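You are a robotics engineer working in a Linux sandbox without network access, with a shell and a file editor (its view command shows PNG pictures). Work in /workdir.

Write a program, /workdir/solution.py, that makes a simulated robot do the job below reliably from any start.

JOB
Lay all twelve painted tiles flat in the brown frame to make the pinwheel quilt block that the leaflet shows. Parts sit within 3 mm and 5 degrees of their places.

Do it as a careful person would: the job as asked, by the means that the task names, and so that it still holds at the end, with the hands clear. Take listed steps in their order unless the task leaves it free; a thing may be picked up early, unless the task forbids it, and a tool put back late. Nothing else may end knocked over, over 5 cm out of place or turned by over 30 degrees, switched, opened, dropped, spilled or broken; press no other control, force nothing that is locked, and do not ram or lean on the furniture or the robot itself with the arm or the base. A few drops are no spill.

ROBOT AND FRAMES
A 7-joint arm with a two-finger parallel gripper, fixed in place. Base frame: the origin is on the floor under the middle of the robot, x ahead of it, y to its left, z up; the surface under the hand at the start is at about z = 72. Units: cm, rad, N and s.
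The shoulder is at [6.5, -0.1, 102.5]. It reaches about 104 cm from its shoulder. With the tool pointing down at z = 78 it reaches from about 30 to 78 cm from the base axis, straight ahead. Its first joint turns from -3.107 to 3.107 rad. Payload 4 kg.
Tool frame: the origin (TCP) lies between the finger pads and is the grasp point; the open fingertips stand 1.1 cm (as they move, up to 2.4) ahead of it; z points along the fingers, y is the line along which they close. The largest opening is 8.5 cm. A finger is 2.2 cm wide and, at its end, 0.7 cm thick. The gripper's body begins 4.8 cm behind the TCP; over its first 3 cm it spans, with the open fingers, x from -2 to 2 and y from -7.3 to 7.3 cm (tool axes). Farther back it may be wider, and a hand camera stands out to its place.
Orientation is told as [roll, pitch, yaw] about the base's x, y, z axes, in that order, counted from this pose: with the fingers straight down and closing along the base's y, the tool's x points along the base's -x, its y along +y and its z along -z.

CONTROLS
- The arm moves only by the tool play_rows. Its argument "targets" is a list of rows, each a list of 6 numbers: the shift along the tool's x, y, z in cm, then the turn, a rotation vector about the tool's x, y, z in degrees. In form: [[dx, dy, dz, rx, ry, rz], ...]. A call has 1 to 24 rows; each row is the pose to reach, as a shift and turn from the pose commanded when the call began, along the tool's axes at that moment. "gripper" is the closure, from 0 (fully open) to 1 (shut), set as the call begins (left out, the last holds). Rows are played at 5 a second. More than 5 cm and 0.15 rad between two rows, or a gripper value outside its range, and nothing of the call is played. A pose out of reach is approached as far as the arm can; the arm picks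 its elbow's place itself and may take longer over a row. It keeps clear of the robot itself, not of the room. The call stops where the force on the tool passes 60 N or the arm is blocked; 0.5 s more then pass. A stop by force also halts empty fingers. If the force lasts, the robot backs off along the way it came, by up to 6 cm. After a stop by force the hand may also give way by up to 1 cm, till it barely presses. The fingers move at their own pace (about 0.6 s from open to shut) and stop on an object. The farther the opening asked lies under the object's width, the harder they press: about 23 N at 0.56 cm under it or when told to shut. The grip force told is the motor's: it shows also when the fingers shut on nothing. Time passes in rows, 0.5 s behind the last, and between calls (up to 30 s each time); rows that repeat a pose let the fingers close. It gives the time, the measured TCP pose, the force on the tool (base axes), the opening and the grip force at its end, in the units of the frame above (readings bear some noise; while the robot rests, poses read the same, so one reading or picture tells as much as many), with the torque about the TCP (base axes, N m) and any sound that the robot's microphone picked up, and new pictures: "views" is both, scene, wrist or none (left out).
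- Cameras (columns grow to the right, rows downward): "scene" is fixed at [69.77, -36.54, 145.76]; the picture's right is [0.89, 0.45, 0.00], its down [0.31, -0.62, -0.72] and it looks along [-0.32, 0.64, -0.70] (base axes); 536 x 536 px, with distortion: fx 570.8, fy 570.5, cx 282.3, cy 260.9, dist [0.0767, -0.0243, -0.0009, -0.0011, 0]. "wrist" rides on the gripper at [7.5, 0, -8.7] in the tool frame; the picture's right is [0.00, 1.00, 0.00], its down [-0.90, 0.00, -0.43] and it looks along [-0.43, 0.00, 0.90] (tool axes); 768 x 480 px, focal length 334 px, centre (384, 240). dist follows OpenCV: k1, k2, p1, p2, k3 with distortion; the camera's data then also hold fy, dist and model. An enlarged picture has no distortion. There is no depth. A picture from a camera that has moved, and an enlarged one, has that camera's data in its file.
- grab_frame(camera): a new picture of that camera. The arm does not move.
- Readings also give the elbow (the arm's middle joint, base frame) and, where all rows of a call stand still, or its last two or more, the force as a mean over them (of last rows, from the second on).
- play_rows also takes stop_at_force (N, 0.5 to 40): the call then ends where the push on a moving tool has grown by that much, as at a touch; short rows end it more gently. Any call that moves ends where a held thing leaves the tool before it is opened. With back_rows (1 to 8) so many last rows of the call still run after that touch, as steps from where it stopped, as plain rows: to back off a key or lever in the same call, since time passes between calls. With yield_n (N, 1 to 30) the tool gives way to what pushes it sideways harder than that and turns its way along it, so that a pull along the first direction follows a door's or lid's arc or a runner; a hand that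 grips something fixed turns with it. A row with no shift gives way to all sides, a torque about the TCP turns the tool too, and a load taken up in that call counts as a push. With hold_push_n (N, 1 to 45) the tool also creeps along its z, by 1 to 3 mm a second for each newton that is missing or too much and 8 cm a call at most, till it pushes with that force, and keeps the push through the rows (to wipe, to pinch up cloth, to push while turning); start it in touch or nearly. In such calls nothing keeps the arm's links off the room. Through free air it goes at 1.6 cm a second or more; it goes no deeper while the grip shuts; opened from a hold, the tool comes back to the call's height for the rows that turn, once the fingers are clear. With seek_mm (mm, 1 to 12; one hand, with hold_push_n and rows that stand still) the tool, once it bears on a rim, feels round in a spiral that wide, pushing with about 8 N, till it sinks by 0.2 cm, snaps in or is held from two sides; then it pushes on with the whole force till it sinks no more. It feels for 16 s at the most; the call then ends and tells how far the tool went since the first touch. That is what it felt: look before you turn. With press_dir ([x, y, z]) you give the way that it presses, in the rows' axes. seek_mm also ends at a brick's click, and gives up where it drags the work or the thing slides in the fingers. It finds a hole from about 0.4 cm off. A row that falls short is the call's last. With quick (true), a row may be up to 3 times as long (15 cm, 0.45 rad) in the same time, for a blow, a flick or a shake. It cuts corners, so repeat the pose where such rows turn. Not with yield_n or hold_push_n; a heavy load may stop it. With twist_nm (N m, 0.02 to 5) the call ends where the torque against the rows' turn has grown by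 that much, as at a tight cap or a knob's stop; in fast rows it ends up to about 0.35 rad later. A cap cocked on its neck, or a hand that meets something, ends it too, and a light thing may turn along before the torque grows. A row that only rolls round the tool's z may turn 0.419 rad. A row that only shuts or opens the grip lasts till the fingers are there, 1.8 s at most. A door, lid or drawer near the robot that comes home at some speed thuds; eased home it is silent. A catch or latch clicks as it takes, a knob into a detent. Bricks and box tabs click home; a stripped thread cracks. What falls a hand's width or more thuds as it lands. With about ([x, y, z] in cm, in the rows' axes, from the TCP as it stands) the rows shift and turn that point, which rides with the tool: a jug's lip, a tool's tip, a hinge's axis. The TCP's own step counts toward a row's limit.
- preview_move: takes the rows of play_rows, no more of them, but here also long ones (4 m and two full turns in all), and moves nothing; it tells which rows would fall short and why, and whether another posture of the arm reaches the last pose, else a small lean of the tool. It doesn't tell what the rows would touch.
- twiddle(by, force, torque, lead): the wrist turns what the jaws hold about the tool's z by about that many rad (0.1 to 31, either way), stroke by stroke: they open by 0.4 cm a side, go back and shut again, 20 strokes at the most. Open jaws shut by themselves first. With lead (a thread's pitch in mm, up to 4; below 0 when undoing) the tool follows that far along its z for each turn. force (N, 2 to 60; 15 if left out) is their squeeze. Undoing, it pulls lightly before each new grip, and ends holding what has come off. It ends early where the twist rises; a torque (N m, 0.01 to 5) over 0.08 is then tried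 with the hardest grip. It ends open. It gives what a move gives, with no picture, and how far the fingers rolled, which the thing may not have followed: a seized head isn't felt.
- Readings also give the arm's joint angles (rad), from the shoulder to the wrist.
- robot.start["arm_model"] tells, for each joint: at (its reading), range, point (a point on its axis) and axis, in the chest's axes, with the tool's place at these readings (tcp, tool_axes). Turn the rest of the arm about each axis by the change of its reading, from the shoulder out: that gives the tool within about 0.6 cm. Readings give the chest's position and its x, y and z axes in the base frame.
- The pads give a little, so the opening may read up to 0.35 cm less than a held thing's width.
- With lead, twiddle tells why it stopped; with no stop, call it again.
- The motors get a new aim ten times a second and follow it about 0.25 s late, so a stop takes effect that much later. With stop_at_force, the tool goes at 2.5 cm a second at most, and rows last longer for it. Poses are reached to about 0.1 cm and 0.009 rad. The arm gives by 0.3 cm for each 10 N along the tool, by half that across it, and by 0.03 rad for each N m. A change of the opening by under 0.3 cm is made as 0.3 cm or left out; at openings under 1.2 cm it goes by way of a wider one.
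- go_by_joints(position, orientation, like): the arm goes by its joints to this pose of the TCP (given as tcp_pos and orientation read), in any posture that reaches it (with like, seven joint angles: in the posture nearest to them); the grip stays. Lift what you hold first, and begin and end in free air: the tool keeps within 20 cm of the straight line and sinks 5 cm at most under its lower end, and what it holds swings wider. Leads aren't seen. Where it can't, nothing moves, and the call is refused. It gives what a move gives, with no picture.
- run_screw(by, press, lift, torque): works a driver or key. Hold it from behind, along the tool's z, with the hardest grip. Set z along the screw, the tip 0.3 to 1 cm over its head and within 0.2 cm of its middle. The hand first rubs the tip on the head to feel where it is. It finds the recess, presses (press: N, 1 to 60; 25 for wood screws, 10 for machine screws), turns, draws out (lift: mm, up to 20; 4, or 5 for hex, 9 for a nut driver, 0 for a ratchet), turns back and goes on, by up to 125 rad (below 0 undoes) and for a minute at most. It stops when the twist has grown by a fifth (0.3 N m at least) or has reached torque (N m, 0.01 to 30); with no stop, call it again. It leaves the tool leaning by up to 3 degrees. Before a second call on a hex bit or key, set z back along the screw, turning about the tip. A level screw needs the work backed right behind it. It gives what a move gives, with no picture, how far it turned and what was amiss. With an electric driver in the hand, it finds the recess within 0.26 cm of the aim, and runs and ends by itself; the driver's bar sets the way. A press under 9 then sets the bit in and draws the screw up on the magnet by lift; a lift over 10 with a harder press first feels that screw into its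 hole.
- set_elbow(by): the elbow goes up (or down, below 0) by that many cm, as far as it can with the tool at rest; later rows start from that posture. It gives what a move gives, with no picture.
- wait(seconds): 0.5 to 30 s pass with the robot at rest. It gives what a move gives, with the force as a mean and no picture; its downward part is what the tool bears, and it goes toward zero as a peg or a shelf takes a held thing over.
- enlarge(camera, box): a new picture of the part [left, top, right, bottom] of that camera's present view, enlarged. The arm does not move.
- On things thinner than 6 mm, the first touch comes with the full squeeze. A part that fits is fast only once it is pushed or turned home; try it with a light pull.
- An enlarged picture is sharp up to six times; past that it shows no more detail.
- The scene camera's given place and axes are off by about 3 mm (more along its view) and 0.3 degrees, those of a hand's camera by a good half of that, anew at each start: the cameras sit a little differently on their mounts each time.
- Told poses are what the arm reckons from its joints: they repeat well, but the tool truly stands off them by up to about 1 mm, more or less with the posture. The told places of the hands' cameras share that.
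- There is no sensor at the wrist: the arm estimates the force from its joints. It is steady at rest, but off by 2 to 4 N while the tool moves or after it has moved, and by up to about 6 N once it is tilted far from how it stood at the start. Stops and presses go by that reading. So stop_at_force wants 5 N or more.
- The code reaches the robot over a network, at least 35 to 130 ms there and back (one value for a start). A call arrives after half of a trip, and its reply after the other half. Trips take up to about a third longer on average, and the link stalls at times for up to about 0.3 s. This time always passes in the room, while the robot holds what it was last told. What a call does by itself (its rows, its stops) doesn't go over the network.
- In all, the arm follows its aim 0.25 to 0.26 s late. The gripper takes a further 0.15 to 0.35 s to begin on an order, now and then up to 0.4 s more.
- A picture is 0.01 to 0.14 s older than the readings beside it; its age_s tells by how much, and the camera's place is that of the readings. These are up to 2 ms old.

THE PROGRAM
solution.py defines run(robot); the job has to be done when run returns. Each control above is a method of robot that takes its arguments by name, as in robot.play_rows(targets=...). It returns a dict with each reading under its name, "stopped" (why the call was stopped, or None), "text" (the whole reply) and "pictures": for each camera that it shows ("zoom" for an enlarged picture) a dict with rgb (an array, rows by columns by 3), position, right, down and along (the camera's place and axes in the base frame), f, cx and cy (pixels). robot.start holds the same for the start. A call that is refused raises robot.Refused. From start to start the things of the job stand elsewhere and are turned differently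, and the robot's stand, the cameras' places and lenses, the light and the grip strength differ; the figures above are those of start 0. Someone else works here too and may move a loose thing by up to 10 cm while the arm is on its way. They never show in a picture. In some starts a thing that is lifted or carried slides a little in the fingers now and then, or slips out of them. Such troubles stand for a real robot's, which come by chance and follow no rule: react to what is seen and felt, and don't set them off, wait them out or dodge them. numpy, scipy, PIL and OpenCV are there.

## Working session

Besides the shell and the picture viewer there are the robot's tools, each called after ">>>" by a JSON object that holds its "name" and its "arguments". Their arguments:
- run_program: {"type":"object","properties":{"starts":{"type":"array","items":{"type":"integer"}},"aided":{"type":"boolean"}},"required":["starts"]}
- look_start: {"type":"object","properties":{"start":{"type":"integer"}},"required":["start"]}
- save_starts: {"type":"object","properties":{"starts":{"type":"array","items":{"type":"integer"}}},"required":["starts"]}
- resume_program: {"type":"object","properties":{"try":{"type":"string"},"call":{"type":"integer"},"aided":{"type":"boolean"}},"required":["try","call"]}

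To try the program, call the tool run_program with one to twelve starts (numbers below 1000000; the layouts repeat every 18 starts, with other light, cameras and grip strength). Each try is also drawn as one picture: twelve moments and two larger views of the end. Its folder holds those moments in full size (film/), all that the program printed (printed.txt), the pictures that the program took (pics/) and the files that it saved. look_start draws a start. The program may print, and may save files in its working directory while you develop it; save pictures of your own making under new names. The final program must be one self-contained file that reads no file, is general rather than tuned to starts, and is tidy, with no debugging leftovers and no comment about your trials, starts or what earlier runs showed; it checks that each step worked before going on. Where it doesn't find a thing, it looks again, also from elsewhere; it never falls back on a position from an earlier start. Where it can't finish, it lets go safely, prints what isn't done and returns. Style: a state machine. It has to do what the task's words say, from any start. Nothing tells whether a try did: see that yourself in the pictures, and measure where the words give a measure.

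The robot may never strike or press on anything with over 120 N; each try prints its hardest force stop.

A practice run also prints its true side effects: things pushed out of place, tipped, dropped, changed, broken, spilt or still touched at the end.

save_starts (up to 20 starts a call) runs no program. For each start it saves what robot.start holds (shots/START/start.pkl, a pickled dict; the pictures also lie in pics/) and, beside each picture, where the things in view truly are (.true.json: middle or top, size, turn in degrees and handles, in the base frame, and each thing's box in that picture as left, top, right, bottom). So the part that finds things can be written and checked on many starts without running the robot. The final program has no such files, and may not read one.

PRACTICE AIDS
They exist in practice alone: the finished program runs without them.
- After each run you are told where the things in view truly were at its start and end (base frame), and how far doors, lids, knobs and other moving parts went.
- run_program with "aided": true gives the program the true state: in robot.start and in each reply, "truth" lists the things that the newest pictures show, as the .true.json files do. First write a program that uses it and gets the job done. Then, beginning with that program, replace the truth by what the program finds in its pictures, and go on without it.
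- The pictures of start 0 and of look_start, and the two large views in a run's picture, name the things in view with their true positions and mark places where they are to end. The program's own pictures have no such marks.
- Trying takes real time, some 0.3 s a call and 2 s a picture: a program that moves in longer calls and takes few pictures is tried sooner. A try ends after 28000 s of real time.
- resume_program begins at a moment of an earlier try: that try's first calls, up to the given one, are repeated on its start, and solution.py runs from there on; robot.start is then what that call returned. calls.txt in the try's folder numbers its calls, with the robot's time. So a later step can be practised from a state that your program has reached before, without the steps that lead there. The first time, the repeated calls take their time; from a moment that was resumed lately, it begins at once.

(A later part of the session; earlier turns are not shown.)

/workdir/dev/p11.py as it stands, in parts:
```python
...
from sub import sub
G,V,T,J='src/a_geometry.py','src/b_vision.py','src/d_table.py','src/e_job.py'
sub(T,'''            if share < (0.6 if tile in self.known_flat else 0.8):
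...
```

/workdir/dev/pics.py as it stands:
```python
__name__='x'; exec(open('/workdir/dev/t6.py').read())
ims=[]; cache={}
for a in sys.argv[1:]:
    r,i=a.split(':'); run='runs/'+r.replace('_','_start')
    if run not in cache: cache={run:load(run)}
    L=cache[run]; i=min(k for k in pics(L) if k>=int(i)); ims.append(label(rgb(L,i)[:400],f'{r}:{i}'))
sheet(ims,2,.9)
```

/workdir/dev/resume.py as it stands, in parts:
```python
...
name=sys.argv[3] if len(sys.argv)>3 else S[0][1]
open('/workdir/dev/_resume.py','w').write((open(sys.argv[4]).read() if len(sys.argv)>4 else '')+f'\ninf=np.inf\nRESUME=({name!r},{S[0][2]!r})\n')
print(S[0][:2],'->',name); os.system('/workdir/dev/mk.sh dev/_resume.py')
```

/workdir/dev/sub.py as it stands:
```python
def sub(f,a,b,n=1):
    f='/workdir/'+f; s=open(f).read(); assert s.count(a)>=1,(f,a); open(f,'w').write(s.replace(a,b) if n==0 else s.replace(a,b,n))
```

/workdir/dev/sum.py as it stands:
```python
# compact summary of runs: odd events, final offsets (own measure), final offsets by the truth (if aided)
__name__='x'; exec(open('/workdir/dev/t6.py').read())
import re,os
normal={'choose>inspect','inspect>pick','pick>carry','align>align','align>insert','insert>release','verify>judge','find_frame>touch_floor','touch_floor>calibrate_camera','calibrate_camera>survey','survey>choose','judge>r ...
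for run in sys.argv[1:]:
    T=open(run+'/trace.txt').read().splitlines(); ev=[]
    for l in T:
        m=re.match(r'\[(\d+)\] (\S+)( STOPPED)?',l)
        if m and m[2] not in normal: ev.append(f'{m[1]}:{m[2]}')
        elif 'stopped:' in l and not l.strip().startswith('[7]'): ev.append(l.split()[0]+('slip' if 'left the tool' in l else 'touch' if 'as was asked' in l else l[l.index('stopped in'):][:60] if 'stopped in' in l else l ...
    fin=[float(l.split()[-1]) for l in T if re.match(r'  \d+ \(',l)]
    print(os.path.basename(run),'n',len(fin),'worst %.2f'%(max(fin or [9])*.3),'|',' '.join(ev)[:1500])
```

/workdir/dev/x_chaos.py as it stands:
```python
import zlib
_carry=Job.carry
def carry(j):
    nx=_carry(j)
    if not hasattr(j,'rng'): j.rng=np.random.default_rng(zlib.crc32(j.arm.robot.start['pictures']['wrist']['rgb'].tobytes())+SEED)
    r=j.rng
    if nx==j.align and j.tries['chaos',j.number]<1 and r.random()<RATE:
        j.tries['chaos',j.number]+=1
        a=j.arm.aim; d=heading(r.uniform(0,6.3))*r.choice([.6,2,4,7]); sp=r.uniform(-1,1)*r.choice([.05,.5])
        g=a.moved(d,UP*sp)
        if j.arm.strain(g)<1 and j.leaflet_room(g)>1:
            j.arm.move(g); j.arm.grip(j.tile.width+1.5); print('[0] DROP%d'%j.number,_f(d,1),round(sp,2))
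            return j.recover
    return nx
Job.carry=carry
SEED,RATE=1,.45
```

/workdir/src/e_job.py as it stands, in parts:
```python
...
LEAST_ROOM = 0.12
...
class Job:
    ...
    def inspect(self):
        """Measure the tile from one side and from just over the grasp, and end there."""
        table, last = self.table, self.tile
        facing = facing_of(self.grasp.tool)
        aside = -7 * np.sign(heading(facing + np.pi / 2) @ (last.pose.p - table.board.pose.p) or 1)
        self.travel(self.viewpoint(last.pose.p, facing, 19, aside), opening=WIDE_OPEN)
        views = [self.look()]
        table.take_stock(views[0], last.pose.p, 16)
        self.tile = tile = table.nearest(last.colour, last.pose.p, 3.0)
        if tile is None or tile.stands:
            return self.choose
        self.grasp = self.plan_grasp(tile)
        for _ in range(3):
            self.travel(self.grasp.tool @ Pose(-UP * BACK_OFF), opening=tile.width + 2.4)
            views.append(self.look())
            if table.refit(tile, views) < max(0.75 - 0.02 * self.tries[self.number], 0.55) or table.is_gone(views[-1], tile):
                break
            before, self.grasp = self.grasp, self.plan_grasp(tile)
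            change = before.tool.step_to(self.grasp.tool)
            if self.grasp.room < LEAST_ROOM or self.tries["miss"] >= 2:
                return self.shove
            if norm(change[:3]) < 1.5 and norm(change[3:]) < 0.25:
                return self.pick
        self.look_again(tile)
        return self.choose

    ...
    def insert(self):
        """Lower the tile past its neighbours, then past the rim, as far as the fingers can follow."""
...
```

>>> {"name": "resume_program", "arguments": {"try": "021_start1", "call": 210, "aided": true}}

```text
start 1: the program ran to its end; ended at 783 s after 358 calls; force stops 0; side effects: none; picture: runs/023_start1/film.png
truly, at the start (base frame, cm): border strip middle [46.0, 35.0, 73.3], turned 72.0 degrees; red triangle tile middle [44.6, 22.1, 73.3], turned 103.0 degrees; cream triangle tile middle [42.0, -12.1, 73.3], turned 52.0 degrees; border strip middle [42.0, -31.7, 73.3], turned -2.0 degrees; yellow triangle tile middle [50.4, -22.4, 73.3], turned 5.0 degrees; cream triangle tile middle [31.6, 31.5, 73.3], turned 32.0 degrees; border strip middle [34.8, -21.9, 73.3], turned 4.0 degrees; red triangle tile middle [52.7, -11.8, 73.3], turned 110.0 degrees; cream triangle tile middle [28.0, 17.1, 73.3], turned 116.0 degrees; border strip middle [38.0, 48.4, 73.1], turned -178.0 degrees; yellow triangle tile middle [53.5, 33.8, 73.3], turned 89.0 degrees; cream triangle tile middle [30.0, -32.7, 73.3], turned 94.0 degrees; block frame middle [44.5, 3.5, 73.3], turned -90.0 degrees; quilt project board middle [42.5, 3.5, 72.3], turned -90.0 degrees; quilt block leaflet middle [69.2, 6.8, 85.3], turned -91.0 degrees
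truly, at the end (base frame, cm): border strip middle [36.8, 4.8, 74.1], turned 90.0 degrees; red triangle tile middle [41.2, 6.6, 74.1], turned 180.0 degrees; cream triangle tile middle [41.1, 0.4, 74.1], turned 89.0 degrees; border strip middle [42.7, -3.8, 74.1], turned 0.0 degrees; yellow triangle tile middle [47.2, 6.4, 74.1], turned 90.0 degrees; cream triangle tile middle [41.0, 6.5, 74.1], turned -1.0 degrees; border strip middle [51.3, 2.1, 74.1], turned -90.0 degrees; red triangle tile middle [47.0, 0.3, 74.1], turned 0.0 degrees; cream triangle tile middle [47.1, 6.6, 74.1], turned -90.0 degrees; border strip middle [45.3, 10.7, 74.1], turned 0.0 degrees; yellow triangle tile middle [40.9, 0.4, 74.1], turned -91.0 degrees; cream triangle tile middle [47.1, 0.4, 74.1], turned 179.0 degrees; block frame middle [44.1, 3.5, 73.3], turned -90.0 degrees; quilt project board middle [42.5, 3.5, 72.3], turned -90.0 degrees; quilt block leaflet middle [69.2, 6.8, 85.3], turned -91.0 degrees
cpu 62 {'play_rows': 706, 'grab_frame': 97}
All twelve tiles lie in their places.
```

```bash
cd /workdir && d=$(ls -d runs/* | tail -1) && python3 dev/sum.py $d && head -32 $d/trace.txt | cut -c1-170 | grep -v 'align>align'
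```

```text
023_start1 n 12 worst 0.13 | 1:inspect>shove 5:shove>make_room 5:make_room>inspect 5:inspect>shove [12]touch 9:shove>verify 15:verify>refind_frame 17:refind_frame>verify 24:inspect>shove 28:shove>make_room 28:make_room>inspect 36:carry>set_aside 36:set_aside>verify 48:inspect>shove 52:shove>make_room 52:make_room>inspect 52:inspect>shove 56:shove>verify 74:carry>set_aside 74:set_aside>verify 93:carry>set_aside 93:set_aside>verify [227]slip 227:carry 228:recover>choose 255:judge>nudge 255:nudge>verify
[1] choose>inspect slot 4 red (47.1 7.9 74.8) cost 16.98
[1] inspect>shove room -0.24 cost 16.12
[5] shove>make_room 
[5] make_room>inspect 
[5] inspect>shove room 0.11 cost 1.68
   [12] stopped: stopped in row 8: the force on the tool changed by as much as was asked; the commanded pos
[9] shove>verify 
[15] verify>refind_frame q(0.55) laid [1, 2, 3] strays [('blue', '(48.8 2.2 74.8)', 0), ('red', '(47.1 7.8 74.8)', 0)]
[17] refind_frame>verify 
[20] verify>judge q(0.86 0.99 0.97 1.00 1.00 1.00 1.00 1.00 1.00 1.00 0.96) laid [1, 2, 3, 0] strays [('red', '(46.7 7.8 74.8)', 0)]
[24] choose>inspect slot 4 red (46.7 7.8 74.8) cost 17.39
[24] inspect>shove room -0.28 cost 17.01
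[28] shove>make_room 
[28] make_room>inspect 
[28] inspect>pick q0.98 err(0.04 -0.12 0.02) dyaw -0.0 tilt 0/0 cost 1.20 rp(0 0) swing -1.5
[32] pick>carry w 2.32 f 17.5
[36] carry>set_aside 
[36] set_aside>verify 
[44] verify>judge q(1.00 0.99 1.00 1.00 1.00 1.00) laid [1, 2, 3] strays [('red', '(46.7 7.8 74.8)', 0)]
[48] choose>inspect slot 0 red (46.7 7.8 74.8) cost 17.03
[48] inspect>shove room -0.26 cost 16.60
[52] shove>make_room 
[52] make_room>inspect 
[52] inspect>shove room 0.11 cost 2.28
[56] shove>verify 
[62] verify>judge q(1.00 0.99 1.00 1.00 1.00 0.98) laid [2, 3] strays [('blue', '(45.4 9.1 74.8)', 0), ('red', '(46.6 6.4 74.8)', 0)]
[66] choose>inspect slot 0 blue (45.4 9.1 74.8) cost 1.77
[66] inspect>pick q0.89 err(-0.01 -0.01 -0.02) dyaw 0.3 tilt 0/0 cost 1.65 rp(0 0) swing -0.2
[70] pick>carry w 2.32 f 17.9
[74] carry>set_aside 
[74] set_aside>verify 
[81] verify>judge q(1.00 1.00 1.00 1.00 1.00) laid [2, 3] strays [('red', '(46.6 6.3 74.8)', 0)]
```

```bash
cd /workdir && python3 - <<'E'
import sys; sys.path.insert(0,'/workdir/dev')
from sub import sub
J='src/e_job.py'
sub(J,'if self.grasp.room < LEAST_ROOM or self.tries["miss"]','if self.grasp.room < LEAST_ROOM / 3 or self.tries["miss"]')
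E
rm -rf src_v5; cp -r src src_v5; sed -i 's/^SEED,RATE=.*/SEED,RATE=2,.5/; s/r.choice(\[.6,2,4,7\])/r.choice([.6,1.5,2.5,4,6])/' dev/x_chaos.py && dev/mk.sh dev/x_chaos.py
```

```text
1766 solution.py
```

>>> {"name": "run_program", "arguments": {"starts": [2,3,5,8,10,12], "aided": true}}

```text
start 2: the program ran to its end; ended at 1056 s after 716 calls; force stops 0; side effects: none; picture: runs/024_start2/film.png
truly, at the start (base frame, cm): border strip middle [12.2, 59.9, 73.3], turned 46.0 degrees; red triangle tile middle [31.5, 53.1, 73.3], turned 91.0 degrees; cream triangle tile middle [48.8, 25.1, 73.3], turned 127.0 degrees; border strip middle [67.2, 13.9, 73.3], turned 56.0 degrees; yellow triangle tile middle [62.1, 23.3, 73.3], turned 50.0 degrees; cream triangle tile middle [8.9, 46.0, 73.6], turned 17.0 degrees; border strip middle [65.1, 0.1, 73.2], turned 72.0 degrees; red triangle tile middle [56.0, 30.4, 73.3], turned 150.0 degrees; cream triangle tile middle [29.7, 24.3, 73.4], turned -35.0 degrees; border strip middle [6.3, 67.9, 73.2], turned 137.0 degrees; yellow triangle tile middle [15.0, 53.2, 73.3], turned 130.0 degrees; cream triangle tile middle [44.8, 6.4, 73.0], turned 161.0 degrees; block frame middle [39.6, 37.5, 73.3], turned -45.0 degrees; quilt project board middle [38.2, 36.1, 72.3], turned -45.0 degrees
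truly, at the end (base frame, cm): border strip middle [33.6, 33.2, 74.1], turned 135.0 degrees; red triangle tile middle [43.9, 37.3, 74.1], turned 45.0 degrees; cream triangle tile middle [39.5, 41.8, 74.1], turned -45.0 degrees; border strip middle [43.8, 31.5, 74.1], turned -135.0 degrees; yellow triangle tile middle [39.7, 41.8, 74.1], turned 135.0 degrees; cream triangle tile middle [35.2, 37.5, 74.1], turned 45.0 degrees; border strip middle [45.6, 41.7, 74.1], turned 135.0 degrees; red triangle tile middle [35.2, 37.6, 74.1], turned -135.0 degrees; cream triangle tile middle [39.7, 33.1, 74.1], turned 135.0 degrees; border strip middle [35.3, 43.5, 74.1], turned 45.0 degrees; yellow triangle tile middle [39.4, 33.2, 74.1], turned -45.0 degrees; cream triangle tile middle [43.9, 37.6, 74.1], turned -136.0 degrees; block frame middle [39.6, 37.5, 73.3], turned -45.0 degrees; quilt project board middle [38.2, 36.1, 72.3], turned -45.0 degrees; quilt block leaflet middle [57.3, 56.5, 85.3], turned -45.0 degrees
cpu 203 {'play_rows': 1478, 'grab_frame': 228}
All twelve tiles lie in their places.

start 3: the program ran to its end; ended at 750 s after 494 calls; force stops 0; side effects: none; picture: runs/024_start3/film.png
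truly, at the start (base frame, cm): border strip middle [22.8, 56.4, 73.3], turned 46.0 degrees; red triangle tile middle [43.4, 50.1, 73.3], turned -35.0 degrees; cream triangle tile middle [55.6, 15.4, 73.3], turned 155.0 degrees; border strip middle [73.3, 7.3, 73.3], turned 43.0 degrees; yellow triangle tile middle [72.7, 19.8, 73.3], turned 50.0 degrees; cream triangle tile middle [25.4, 48.5, 73.3], turned -98.0 degrees; border strip middle [81.6, 3.3, 73.3], turned -179.0 degrees; red triangle tile middle [81.6, 23.8, 72.8], turned 12.0 degrees; cream triangle tile middle [28.7, 29.4, 73.1], turned 132.0 degrees; border strip middle [20.8, 67.3, 73.3], turned -89.0 degrees; yellow triangle tile middle [38.1, 59.6, 73.3], turned -75.0 degrees; cream triangle tile middle [64.7, 8.4, 73.3], turned -105.0 degrees; quilt project board middle [48.8, 32.5, 72.3], turned -45.0 degrees; block frame middle [50.2, 34.0, 73.3], turned -45.0 degrees
truly, at the end (base frame, cm): border strip middle [55.7, 37.9, 74.1], turned -44.0 degrees; red triangle tile middle [45.6, 33.6, 74.1], turned -134.0 degrees; cream triangle tile middle [55.6, 15.4, 73.3], turned 155.0 degrees; border strip middle [43.8, 29.2, 74.1], turned -44.0 degrees; yellow triangle tile middle [49.8, 37.8, 74.1], turned 136.0 degrees; cream triangle tile middle [25.4, 48.5, 73.3], turned -98.0 degrees; border strip middle [54.2, 27.6, 74.1], turned -134.0 degrees; red triangle tile middle [54.0, 33.6, 74.1], turned 46.0 degrees; cream triangle tile middle [28.7, 29.4, 73.1], turned 132.0 degrees; border strip middle [45.4, 39.5, 74.1], turned -134.0 degrees; yellow triangle tile middle [52.1, 45.2, 73.3], turned -179.0 degrees; cream triangle tile middle [64.7, 8.4, 73.3], turned -105.0 degrees; quilt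 block leaflet middle [70.1, 52.7, 85.3], turned -50.0 degrees; block frame middle [49.8, 33.6, 73.3], turned -44.0 degrees; quilt project board middle [48.8, 32.5, 72.3], turned -45.0 degrees
cpu 143 {'play_rows': 1022, 'grab_frame': 202}
Not done: yellow tile 8 is not laid, cream tile 9 is not laid, cream tile 10 is not laid, cream tile 11 is not laid, cream tile 12 is not laid

start 5: the program ran to its end; ended at 1053 s after 742 calls; force stops 0; side effects: none; picture: runs/024_start5/film.png
truly, at the start (base frame, cm): border strip middle [22.8, 63.4, 73.3], turned 46.0 degrees; red triangle tile middle [43.4, 57.2, 73.3], turned -35.0 degrees; cream triangle tile middle [42.4, 25.9, 73.3], turned 112.0 degrees; border strip middle [73.3, 14.4, 73.3], turned 43.0 degrees; yellow triangle tile middle [72.7, 26.8, 73.3], turned 50.0 degrees; cream triangle tile middle [18.2, 49.0, 73.3], turned 75.0 degrees; border strip middle [76.6, 3.7, 73.2], turned 9.0 degrees; red triangle tile middle [61.6, 30.0, 73.3], turned 142.0 degrees; cream triangle tile middle [31.1, 46.9, 73.3], turned 52.0 degrees; border strip middle [20.1, 72.4, 73.3], turned -123.0 degrees; yellow triangle tile middle [33.3, 63.4, 73.3], turned 145.0 degrees; cream triangle tile middle [51.8, 17.7, 73.3], turned 46.0 degrees; quilt project board middle [48.8, 39.6, 72.3], turned -45.0 degrees; block frame middle [50.2, 41.0, 73.3], turned -45.0 degrees
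truly, at the end (base frame, cm): border strip middle [45.8, 46.9, 74.1], turned 45.0 degrees; red triangle tile middle [45.7, 41.0, 74.1], turned -136.0 degrees; cream triangle tile middle [50.0, 45.2, 74.1], turned -45.0 degrees; border strip middle [55.9, 44.9, 74.1], turned -45.0 degrees; yellow triangle tile middle [50.0, 45.0, 74.1], turned 135.0 degrees; cream triangle tile middle [50.0, 36.5, 74.1], turned 135.0 degrees; border strip middle [54.2, 34.9, 74.1], turned 45.0 degrees; red triangle tile middle [54.2, 40.7, 74.1], turned 135.0 degrees; cream triangle tile middle [54.2, 40.8, 74.1], turned -135.0 degrees; border strip middle [44.0, 36.7, 74.1], turned 135.0 degrees; yellow triangle tile middle [49.9, 36.6, 74.1], turned 45.0 degrees; cream triangle tile middle [45.8, 40.9, 74.1], turned 44.0 degrees; block frame middle [50.0, 40.9, 73.3], turned -45.0 degrees; quilt project board middle [48.8, 39.6, 72.3], turned -45.0 degrees; quilt block leaflet middle [63.8, 63.3, 85.3], turned -42.0 degrees
cpu 160 {'play_rows': 1474, 'grab_frame': 193}
All twelve tiles lie in their places.

start 8: the program ran to its end; ended at 1188 s after 801 calls; force stops 0; side effects: none; picture: runs/024_start8/film.png
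truly, at the start (base frame, cm): border strip middle [16.7, 56.6, 73.3], turned -135.0 degrees; red triangle tile middle [34.4, 67.5, 73.3], turned -156.0 degrees; cream triangle tile middle [51.7, 17.2, 73.3], turned -8.0 degrees; border strip middle [69.8, 10.8, 73.3], turned 43.0 degrees; yellow triangle tile middle [70.6, 25.4, 73.3], turned 65.0 degrees; cream triangle tile middle [17.5, 48.5, 73.3], turned 36.0 degrees; border strip middle [72.2, 4.9, 73.3], turned -119.0 degrees; red triangle tile middle [82.2, 13.0, 73.3], turned -68.0 degrees; cream triangle tile middle [32.8, 26.5, 73.2], turned 117.0 degrees; border strip middle [9.4, 64.2, 73.2], turned -23.0 degrees; yellow triangle tile middle [23.9, 69.3, 73.3], turned 49.0 degrees; cream triangle tile middle [58.6, 26.0, 73.3], turned -120.0 degrees; quilt project board middle [45.3, 36.1, 72.3], turned -45.0 degrees; block frame middle [46.7, 37.5, 73.3], turned -45.0 degrees
truly, at the end (base frame, cm): border strip middle [50.9, 31.5, 74.1], turned -135.0 degrees; red triangle tile middle [51.0, 37.4, 74.1], turned 45.0 degrees; cream triangle tile middle [46.6, 41.7, 74.1], turned -45.0 degrees; border strip middle [40.6, 33.2, 74.1], turned -45.0 degrees; yellow triangle tile middle [46.8, 41.8, 74.1], turned 135.0 degrees; cream triangle tile middle [51.0, 37.6, 74.1], turned -135.0 degrees; border strip middle [52.7, 41.7, 74.1], turned -45.0 degrees; red triangle tile middle [42.4, 37.6, 74.1], turned -136.0 degrees; cream triangle tile middle [46.7, 33.1, 74.1], turned 135.0 degrees; border strip middle [42.4, 43.4, 74.1], turned 45.0 degrees; yellow triangle tile middle [46.5, 33.2, 74.1], turned 45.0 degrees; cream triangle tile middle [42.3, 37.4, 74.1], turned 45.0 degrees; block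 frame middle [46.7, 37.5, 73.3], turned -45.0 degrees; quilt project board middle [45.3, 36.1, 72.3], turned -45.0 degrees; quilt block leaflet middle [66.8, 57.4, 85.3], turned -49.0 degrees
cpu 173 {'play_rows': 1562, 'grab_frame': 247}
All twelve tiles lie in their places.

start 10: the program ran to its end; ended at 681 s after 477 calls; force stops 0; side effects: none; picture: runs/024_start10/film.png
truly, at the start (base frame, cm): border strip middle [12.2, 67.0, 73.3], turned 46.0 degrees; red triangle tile middle [30.1, 66.1, 73.3], turned 131.0 degrees; cream triangle tile middle [33.7, 25.1, 73.1], turned -139.0 degrees; border strip middle [62.7, 17.9, 73.3], turned 43.0 degrees; yellow triangle tile middle [62.1, 30.4, 73.3], turned 50.0 degrees; cream triangle tile middle [15.4, 57.0, 73.3], turned -125.0 degrees; border strip middle [68.1, 9.6, 73.2], turned 74.0 degrees; red triangle tile middle [56.3, 36.8, 73.3], turned -15.0 degrees; cream triangle tile middle [22.0, 40.4, 73.3], turned -121.0 degrees; border strip middle [6.6, 69.9, 73.3], turned 58.0 degrees; yellow triangle tile middle [24.9, 74.7, 73.3], turned 157.0 degrees; cream triangle tile middle [52.3, 20.1, 73.3], turned -32.0 degrees; quilt project board middle [38.2, 43.1, 72.3], turned -45.0 degrees; block frame middle [39.6, 44.6, 73.3], turned -45.0 degrees
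truly, at the end (base frame, cm): border strip middle [45.6, 48.8, 74.1], turned 135.0 degrees; red triangle tile middle [43.8, 44.4, 74.1], turned 45.0 degrees; cream triangle tile middle [35.2, 44.5, 74.1], turned 46.0 degrees; border strip middle [35.3, 50.6, 74.1], turned 45.0 degrees; yellow triangle tile middle [39.7, 48.8, 74.1], turned 135.0 degrees; cream triangle tile middle [39.5, 48.9, 74.1], turned -46.0 degrees; border strip middle [43.8, 38.5, 74.1], turned 45.0 degrees; red triangle tile middle [35.3, 44.7, 74.1], turned -135.0 degrees; cream triangle tile middle [39.7, 40.2, 74.1], turned 136.0 degrees; border strip middle [33.6, 40.3, 74.1], turned 135.0 degrees; yellow triangle tile middle [39.4, 40.3, 74.1], turned -45.0 degrees; cream triangle tile middle [43.9, 44.6, 74.1], turned -135.0 degrees; block frame middle [39.6, 44.6, 73.3], turned -45.0 degrees; quilt project board middle [38.2, 43.1, 72.3], turned -45.0 degrees; quilt block leaflet middle [55.4, 67.4, 85.3], turned -44.0 degrees
cpu 86 {'play_rows': 1034, 'grab_frame': 156}
All twelve tiles lie in their places.

start 12: the program ran to its end; ended at 858 s after 592 calls; force stops 0; side effects: none; picture: runs/024_start12/film.png
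truly, at the start (base frame, cm): border strip middle [9.3, 55.8, 73.3], turned -131.0 degrees; red triangle tile middle [35.7, 61.4, 73.3], turned 53.0 degrees; cream triangle tile middle [25.7, 34.6, 73.3], turned -173.0 degrees; border strip middle [66.3, 14.4, 73.3], turned 43.0 degrees; yellow triangle tile middle [65.6, 26.8, 73.3], turned 50.0 degrees; cream triangle tile middle [19.0, 53.4, 73.3], turned -125.0 degrees; border strip middle [73.2, 7.3, 73.2], turned 161.0 degrees; red triangle tile middle [56.9, 31.0, 73.3], turned 46.0 degrees; cream triangle tile middle [12.8, 44.6, 73.0], turned 149.0 degrees; border strip middle [13.8, 69.7, 73.3], turned 44.0 degrees; yellow triangle tile middle [30.3, 71.2, 73.3], turned 79.0 degrees; cream triangle tile middle [40.8, 16.6, 72.6], turned -180.0 degrees
truly, at the end (base frame, cm): border strip middle [49.0, 45.1, 74.1], turned -45.0 degrees; red triangle tile middle [47.4, 40.9, 74.1], turned 45.0 degrees; cream triangle tile middle [43.1, 45.2, 74.1], turned -45.0 degrees; border strip middle [39.0, 46.9, 74.1], turned 45.0 degrees; yellow triangle tile middle [43.1, 45.1, 74.1], turned 135.0 degrees; cream triangle tile middle [38.8, 41.0, 74.1], turned 45.0 degrees; border strip middle [37.1, 36.8, 74.1], turned -45.0 degrees; red triangle tile middle [39.0, 41.1, 74.1], turned -135.0 degrees; cream triangle tile middle [43.1, 36.8, 74.1], turned 135.0 degrees; border strip middle [47.4, 35.0, 74.1], turned 45.0 degrees; yellow triangle tile middle [43.1, 36.6, 74.1], turned -45.0 degrees; cream triangle tile middle [47.3, 41.0, 74.1], turned -135.0 degrees; block frame middle [43.1, 41.0, 73.3], turned -45.0 degrees; quilt project board middle [41.7, 39.6, 72.3], turned -45.0 degrees; quilt block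 leaflet middle [65.4, 55.4, 85.3], turned -50.0 degrees
cpu 109 {'play_rows': 1293, 'grab_frame': 157}
All twelve tiles lie in their places.
```

```bash
cd /workdir && python3 dev/sum.py runs/024_* | sed -E 's/[0-9]+:(nudge>verify|set_aside>verify|recover>verify|press>verify) ?//g; s/carry>set_aside/aside/g; s/judge>//g' | cut -c1-1000
```

```text
024_start10 n 12 worst 0.14 | 0:DROP3 125:aside 237:aside 0:DROP7 275:aside 0:DROP9 359:aside 0:DROP10 421:aside 
024_start12 n 12 worst 0.20 | [60]slip 60:carry 69:nudge 80:press 0:DROP2 106:nudge 117:press 124:nudge 0:DROP3 162:aside 0:DROP4 215:nudge 226:nudge 237:nudge 0:DROP7 321:aside 0:DROP8 382:aside 0:DROP9 443:aside 0:DROP10 497:nudge 531:nudge 542:nudge 553:press [554]touch 560:nudge 571:nudge 582:nudge 
024_start2 n 12 worst 0.17 | 29:inspect>choose 0:DROP0 82:inspect>choose 0:DROP1 156:inspect>choose [168]touch 167:pick>choose [175]touch 174:pick>choose 177:inspect>shove 181:shove>make_room 181:make_room>pick [183]touch 182:pick>choose [190]touch 189:pick>choose 192:inspect>shove 196:shove>make_room 196:make_room>pick [198]touch 197:pick>choose [205]touch 204:pick>choose 207:inspect>shove 211:shove>make_room 211:make_room>pick [213]touch 212:pick>choose [220]touch 219:pick>choose 222:inspect>shove 226:shove>make_room 226:make_room>pick [228]touch 227:pick>choose 0:DROP3 257:aside 0:DROP4 320:aside 0:DROP5 382:aside 0:DROP6 443:aside 454:nudge 0:DROP8 538:aside 0:DROP9 599:aside [603]touch 0:DROP10 660:aside 
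024_start3 n 7 worst 0.13 | 0:DROP2 0:DROP3 144:aside 209:aside 0:DROP5 239:nudge 0:DROP6 269:inspect>shove 273:shove>verify 306:inspect>shove 310:shove>choose 316:inspect>choose 323:inspect>choose 330:inspect>choose 337:inspect>choose 345:inspect>choose 352:inspect>choose 359:inspect>shove [366]touch 363:shove>choose 369:inspect>choose 376:inspect>choose 383:inspect>choose 390:inspect>choose 397:inspect>choose 404:inspect>choose 411:inspect>choose 418:inspect>choose 425:inspect>choose 433:inspect>choose 440:inspect>choose 447:inspect>choose 454:inspect>shove [461]touch 458:shove>choose 464:inspect>choose 466:choose>survey 466:survey>verify 483:inspect>shove 487:shove>choose 494:choose>give_up 494:give_up>report
024_start5 n 12 worst 0.20 | 33:pick>choose 38:inspect>choose 0:DROP1 90:aside 0:DROP2 151:aside 0:DROP3 0:DROP4 269:choose>topple 269:topple>verify 284:inspect>shove 288:shove>choose 0:DROP5 313:nudge 324:nudge 335:nudge 346:nudge 357:nudge 368:nudge 379:nudge 0:DROP6 432:choose>topple 432:topple>verify 451:inspect>shove 455:shove>make_room 455:make_room>pick [457]touch 456:pick>choose 459:inspect>shove 463:shove>make_room 463:make_room>pick [465]touch 464:pick>choose 467:inspect>shove 471:shove>make_room 471:make_room>pick [473]touch 472:pick>choose 475:inspect>shove 479:shove>make_room 479:make_room>pick 0:DROP7 503:aside 0:DROP8 558:nudge 569:press [570]touch 576:nudge 0:DROP10 637:aside 0:DROP11 698:aside 732:nudge 
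024_start8 n 12 worst 0.13 | 0:DROP0 0:DROP1 98:aside [162]touch 161:pick>choose [171]touch 170:pick>choose 173:inspect>shove 177:shove>make_room 177:make_room>pick [179]touch 178:pick>choose [186]touch 185:pick>choose 188:inspect>shove 192:shove>make_room 192:make_room>pick [194]touch 193:pick>choose [203]touch 202:pick>choose 205:inspect>shove 209:shove>make_room 209:make_room>pick [211]touch 210:pick>choose [218]touch 217:pick>choose 220:inspect>shove 224:shove>make_room 224:make_room>pick [226]touch 225:pick>choose [233]touch 232:pick>choose 235:inspect>shove 239:shove>make_room 239:make_room>pick [241]touch 240:pick>choose [248]touch 247:pick>choose 250:inspect>shove 254:shove>make_room 254:make_room>pick [256]touch 255:pick>choose [265]touch 264:pick>choose 267:inspect>shove 271:shove>make_room 271:make_room>pick 300:align>set_aside 0:DROP4 331:nudge 342:nudge 353:inspect>shove 357:shove>make_room 357:make_room>pick 358:pick>choose 363:inspect>shove 367:shove>make_room 367:make_r
```

```bash
cd /workdir && python3 dev/sum.py runs/024_start8 | sed -E 's/[0-9]+:(nudge>verify|set_aside>verify|recover>verify|press>verify) ?//g; s/carry>set_aside/aside/g; s/judge>//g' | cut -c900-; grep -E '^\[(16[37]|17[7]|181)\]' runs/024_start2/trace.txt | cut -c1-160; grep -E '^\[(15[57]|161|173)\]' runs/024_start8/trace.txt | cut -c1-160; grep -E '^\[(451|455)\]' runs/024_start5/trace.txt | cut -c1-160;  grep -E '^\[(306|316|323|330|359)\]' runs/024_start3/trace.txt | cut -c1-160; python3 dev/pics.py 024_3:307 024_3:324 024_3:326 024_2:164 024_8:174 024_5:452
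```

```text
7:shove>make_room 357:make_room>pick 358:pick>choose 363:inspect>shove 367:shove>make_room 367:make_room>pick [370]slip 368:pick>choose 373:inspect>shove 377:shove>make_room 377:make_room>pick 378:pick>choose 383:inspect>shove 387:shove>make_room 387:make_room>pick 388:pick>choose 393:inspect>shove 397:shove>make_room 397:make_room>pick 417:nudge [435]slip 432:pick 436:recover>choose 0:DROP6 459:nudge 470:judg
[163] choose>inspect slot 3 blue (50.6 46.0 73.6) cost 10.90
[163] inspect>pick q0.82 err(0.05 0.17 -0.04) dyaw 0.3 tilt 15/19 cost 10.79 rp(-14 0) swing -1.6
[167] pick>choose w 4.0 f 0.0
[177] choose>inspect slot 3 blue (50.7 46.1 73.5) cost 12.15
[177] inspect>shove room 0.55 cost 12.24
[181] shove>make_room 
[181] make_room>pick 
[155] choose>inspect slot 3 blue (60.1 46.9 73.4) cost 7.74
[155] inspect>pick q0.98 err(-0.01 0.01 -0.05) dyaw 0.4 tilt 0/180 cost 7.91 rp(-3 0) swing -1.6
[161] pick>choose w 3.99 f 0.1
[173] choose>inspect slot 3 blue (60.1 46.9 73.4) cost 7.73
[173] inspect>shove room 0.38 cost 8.01
[451] choose>inspect slot 7 yellow (60.6 49.1 74.6) cost 15.50
[451] inspect>shove room -0.09 cost 8.70
[455] shove>make_room 
[455] make_room>pick 
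[306] choose>inspect slot 7 yellow (56.6 47.8 74.2) cost 39.04
[306] inspect>shove room -0.26 cost 14.30
[316] choose>inspect slot 7 yellow (53.7 47.4 74.0) cost 21.25
[316] inspect>choose 
[323] choose>inspect slot 7 yellow (53.7 47.6 74.4) cost 13.19
[323] inspect>choose 
[330] choose>inspect slot 7 yellow (53.6 47.6 74.0) cost 20.87
[330] inspect>choose 
[359] choose>inspect slot 7 yellow (53.6 47.6 74.0) cost 20.89
[359] inspect>shove room -0.44 cost 20.95
```

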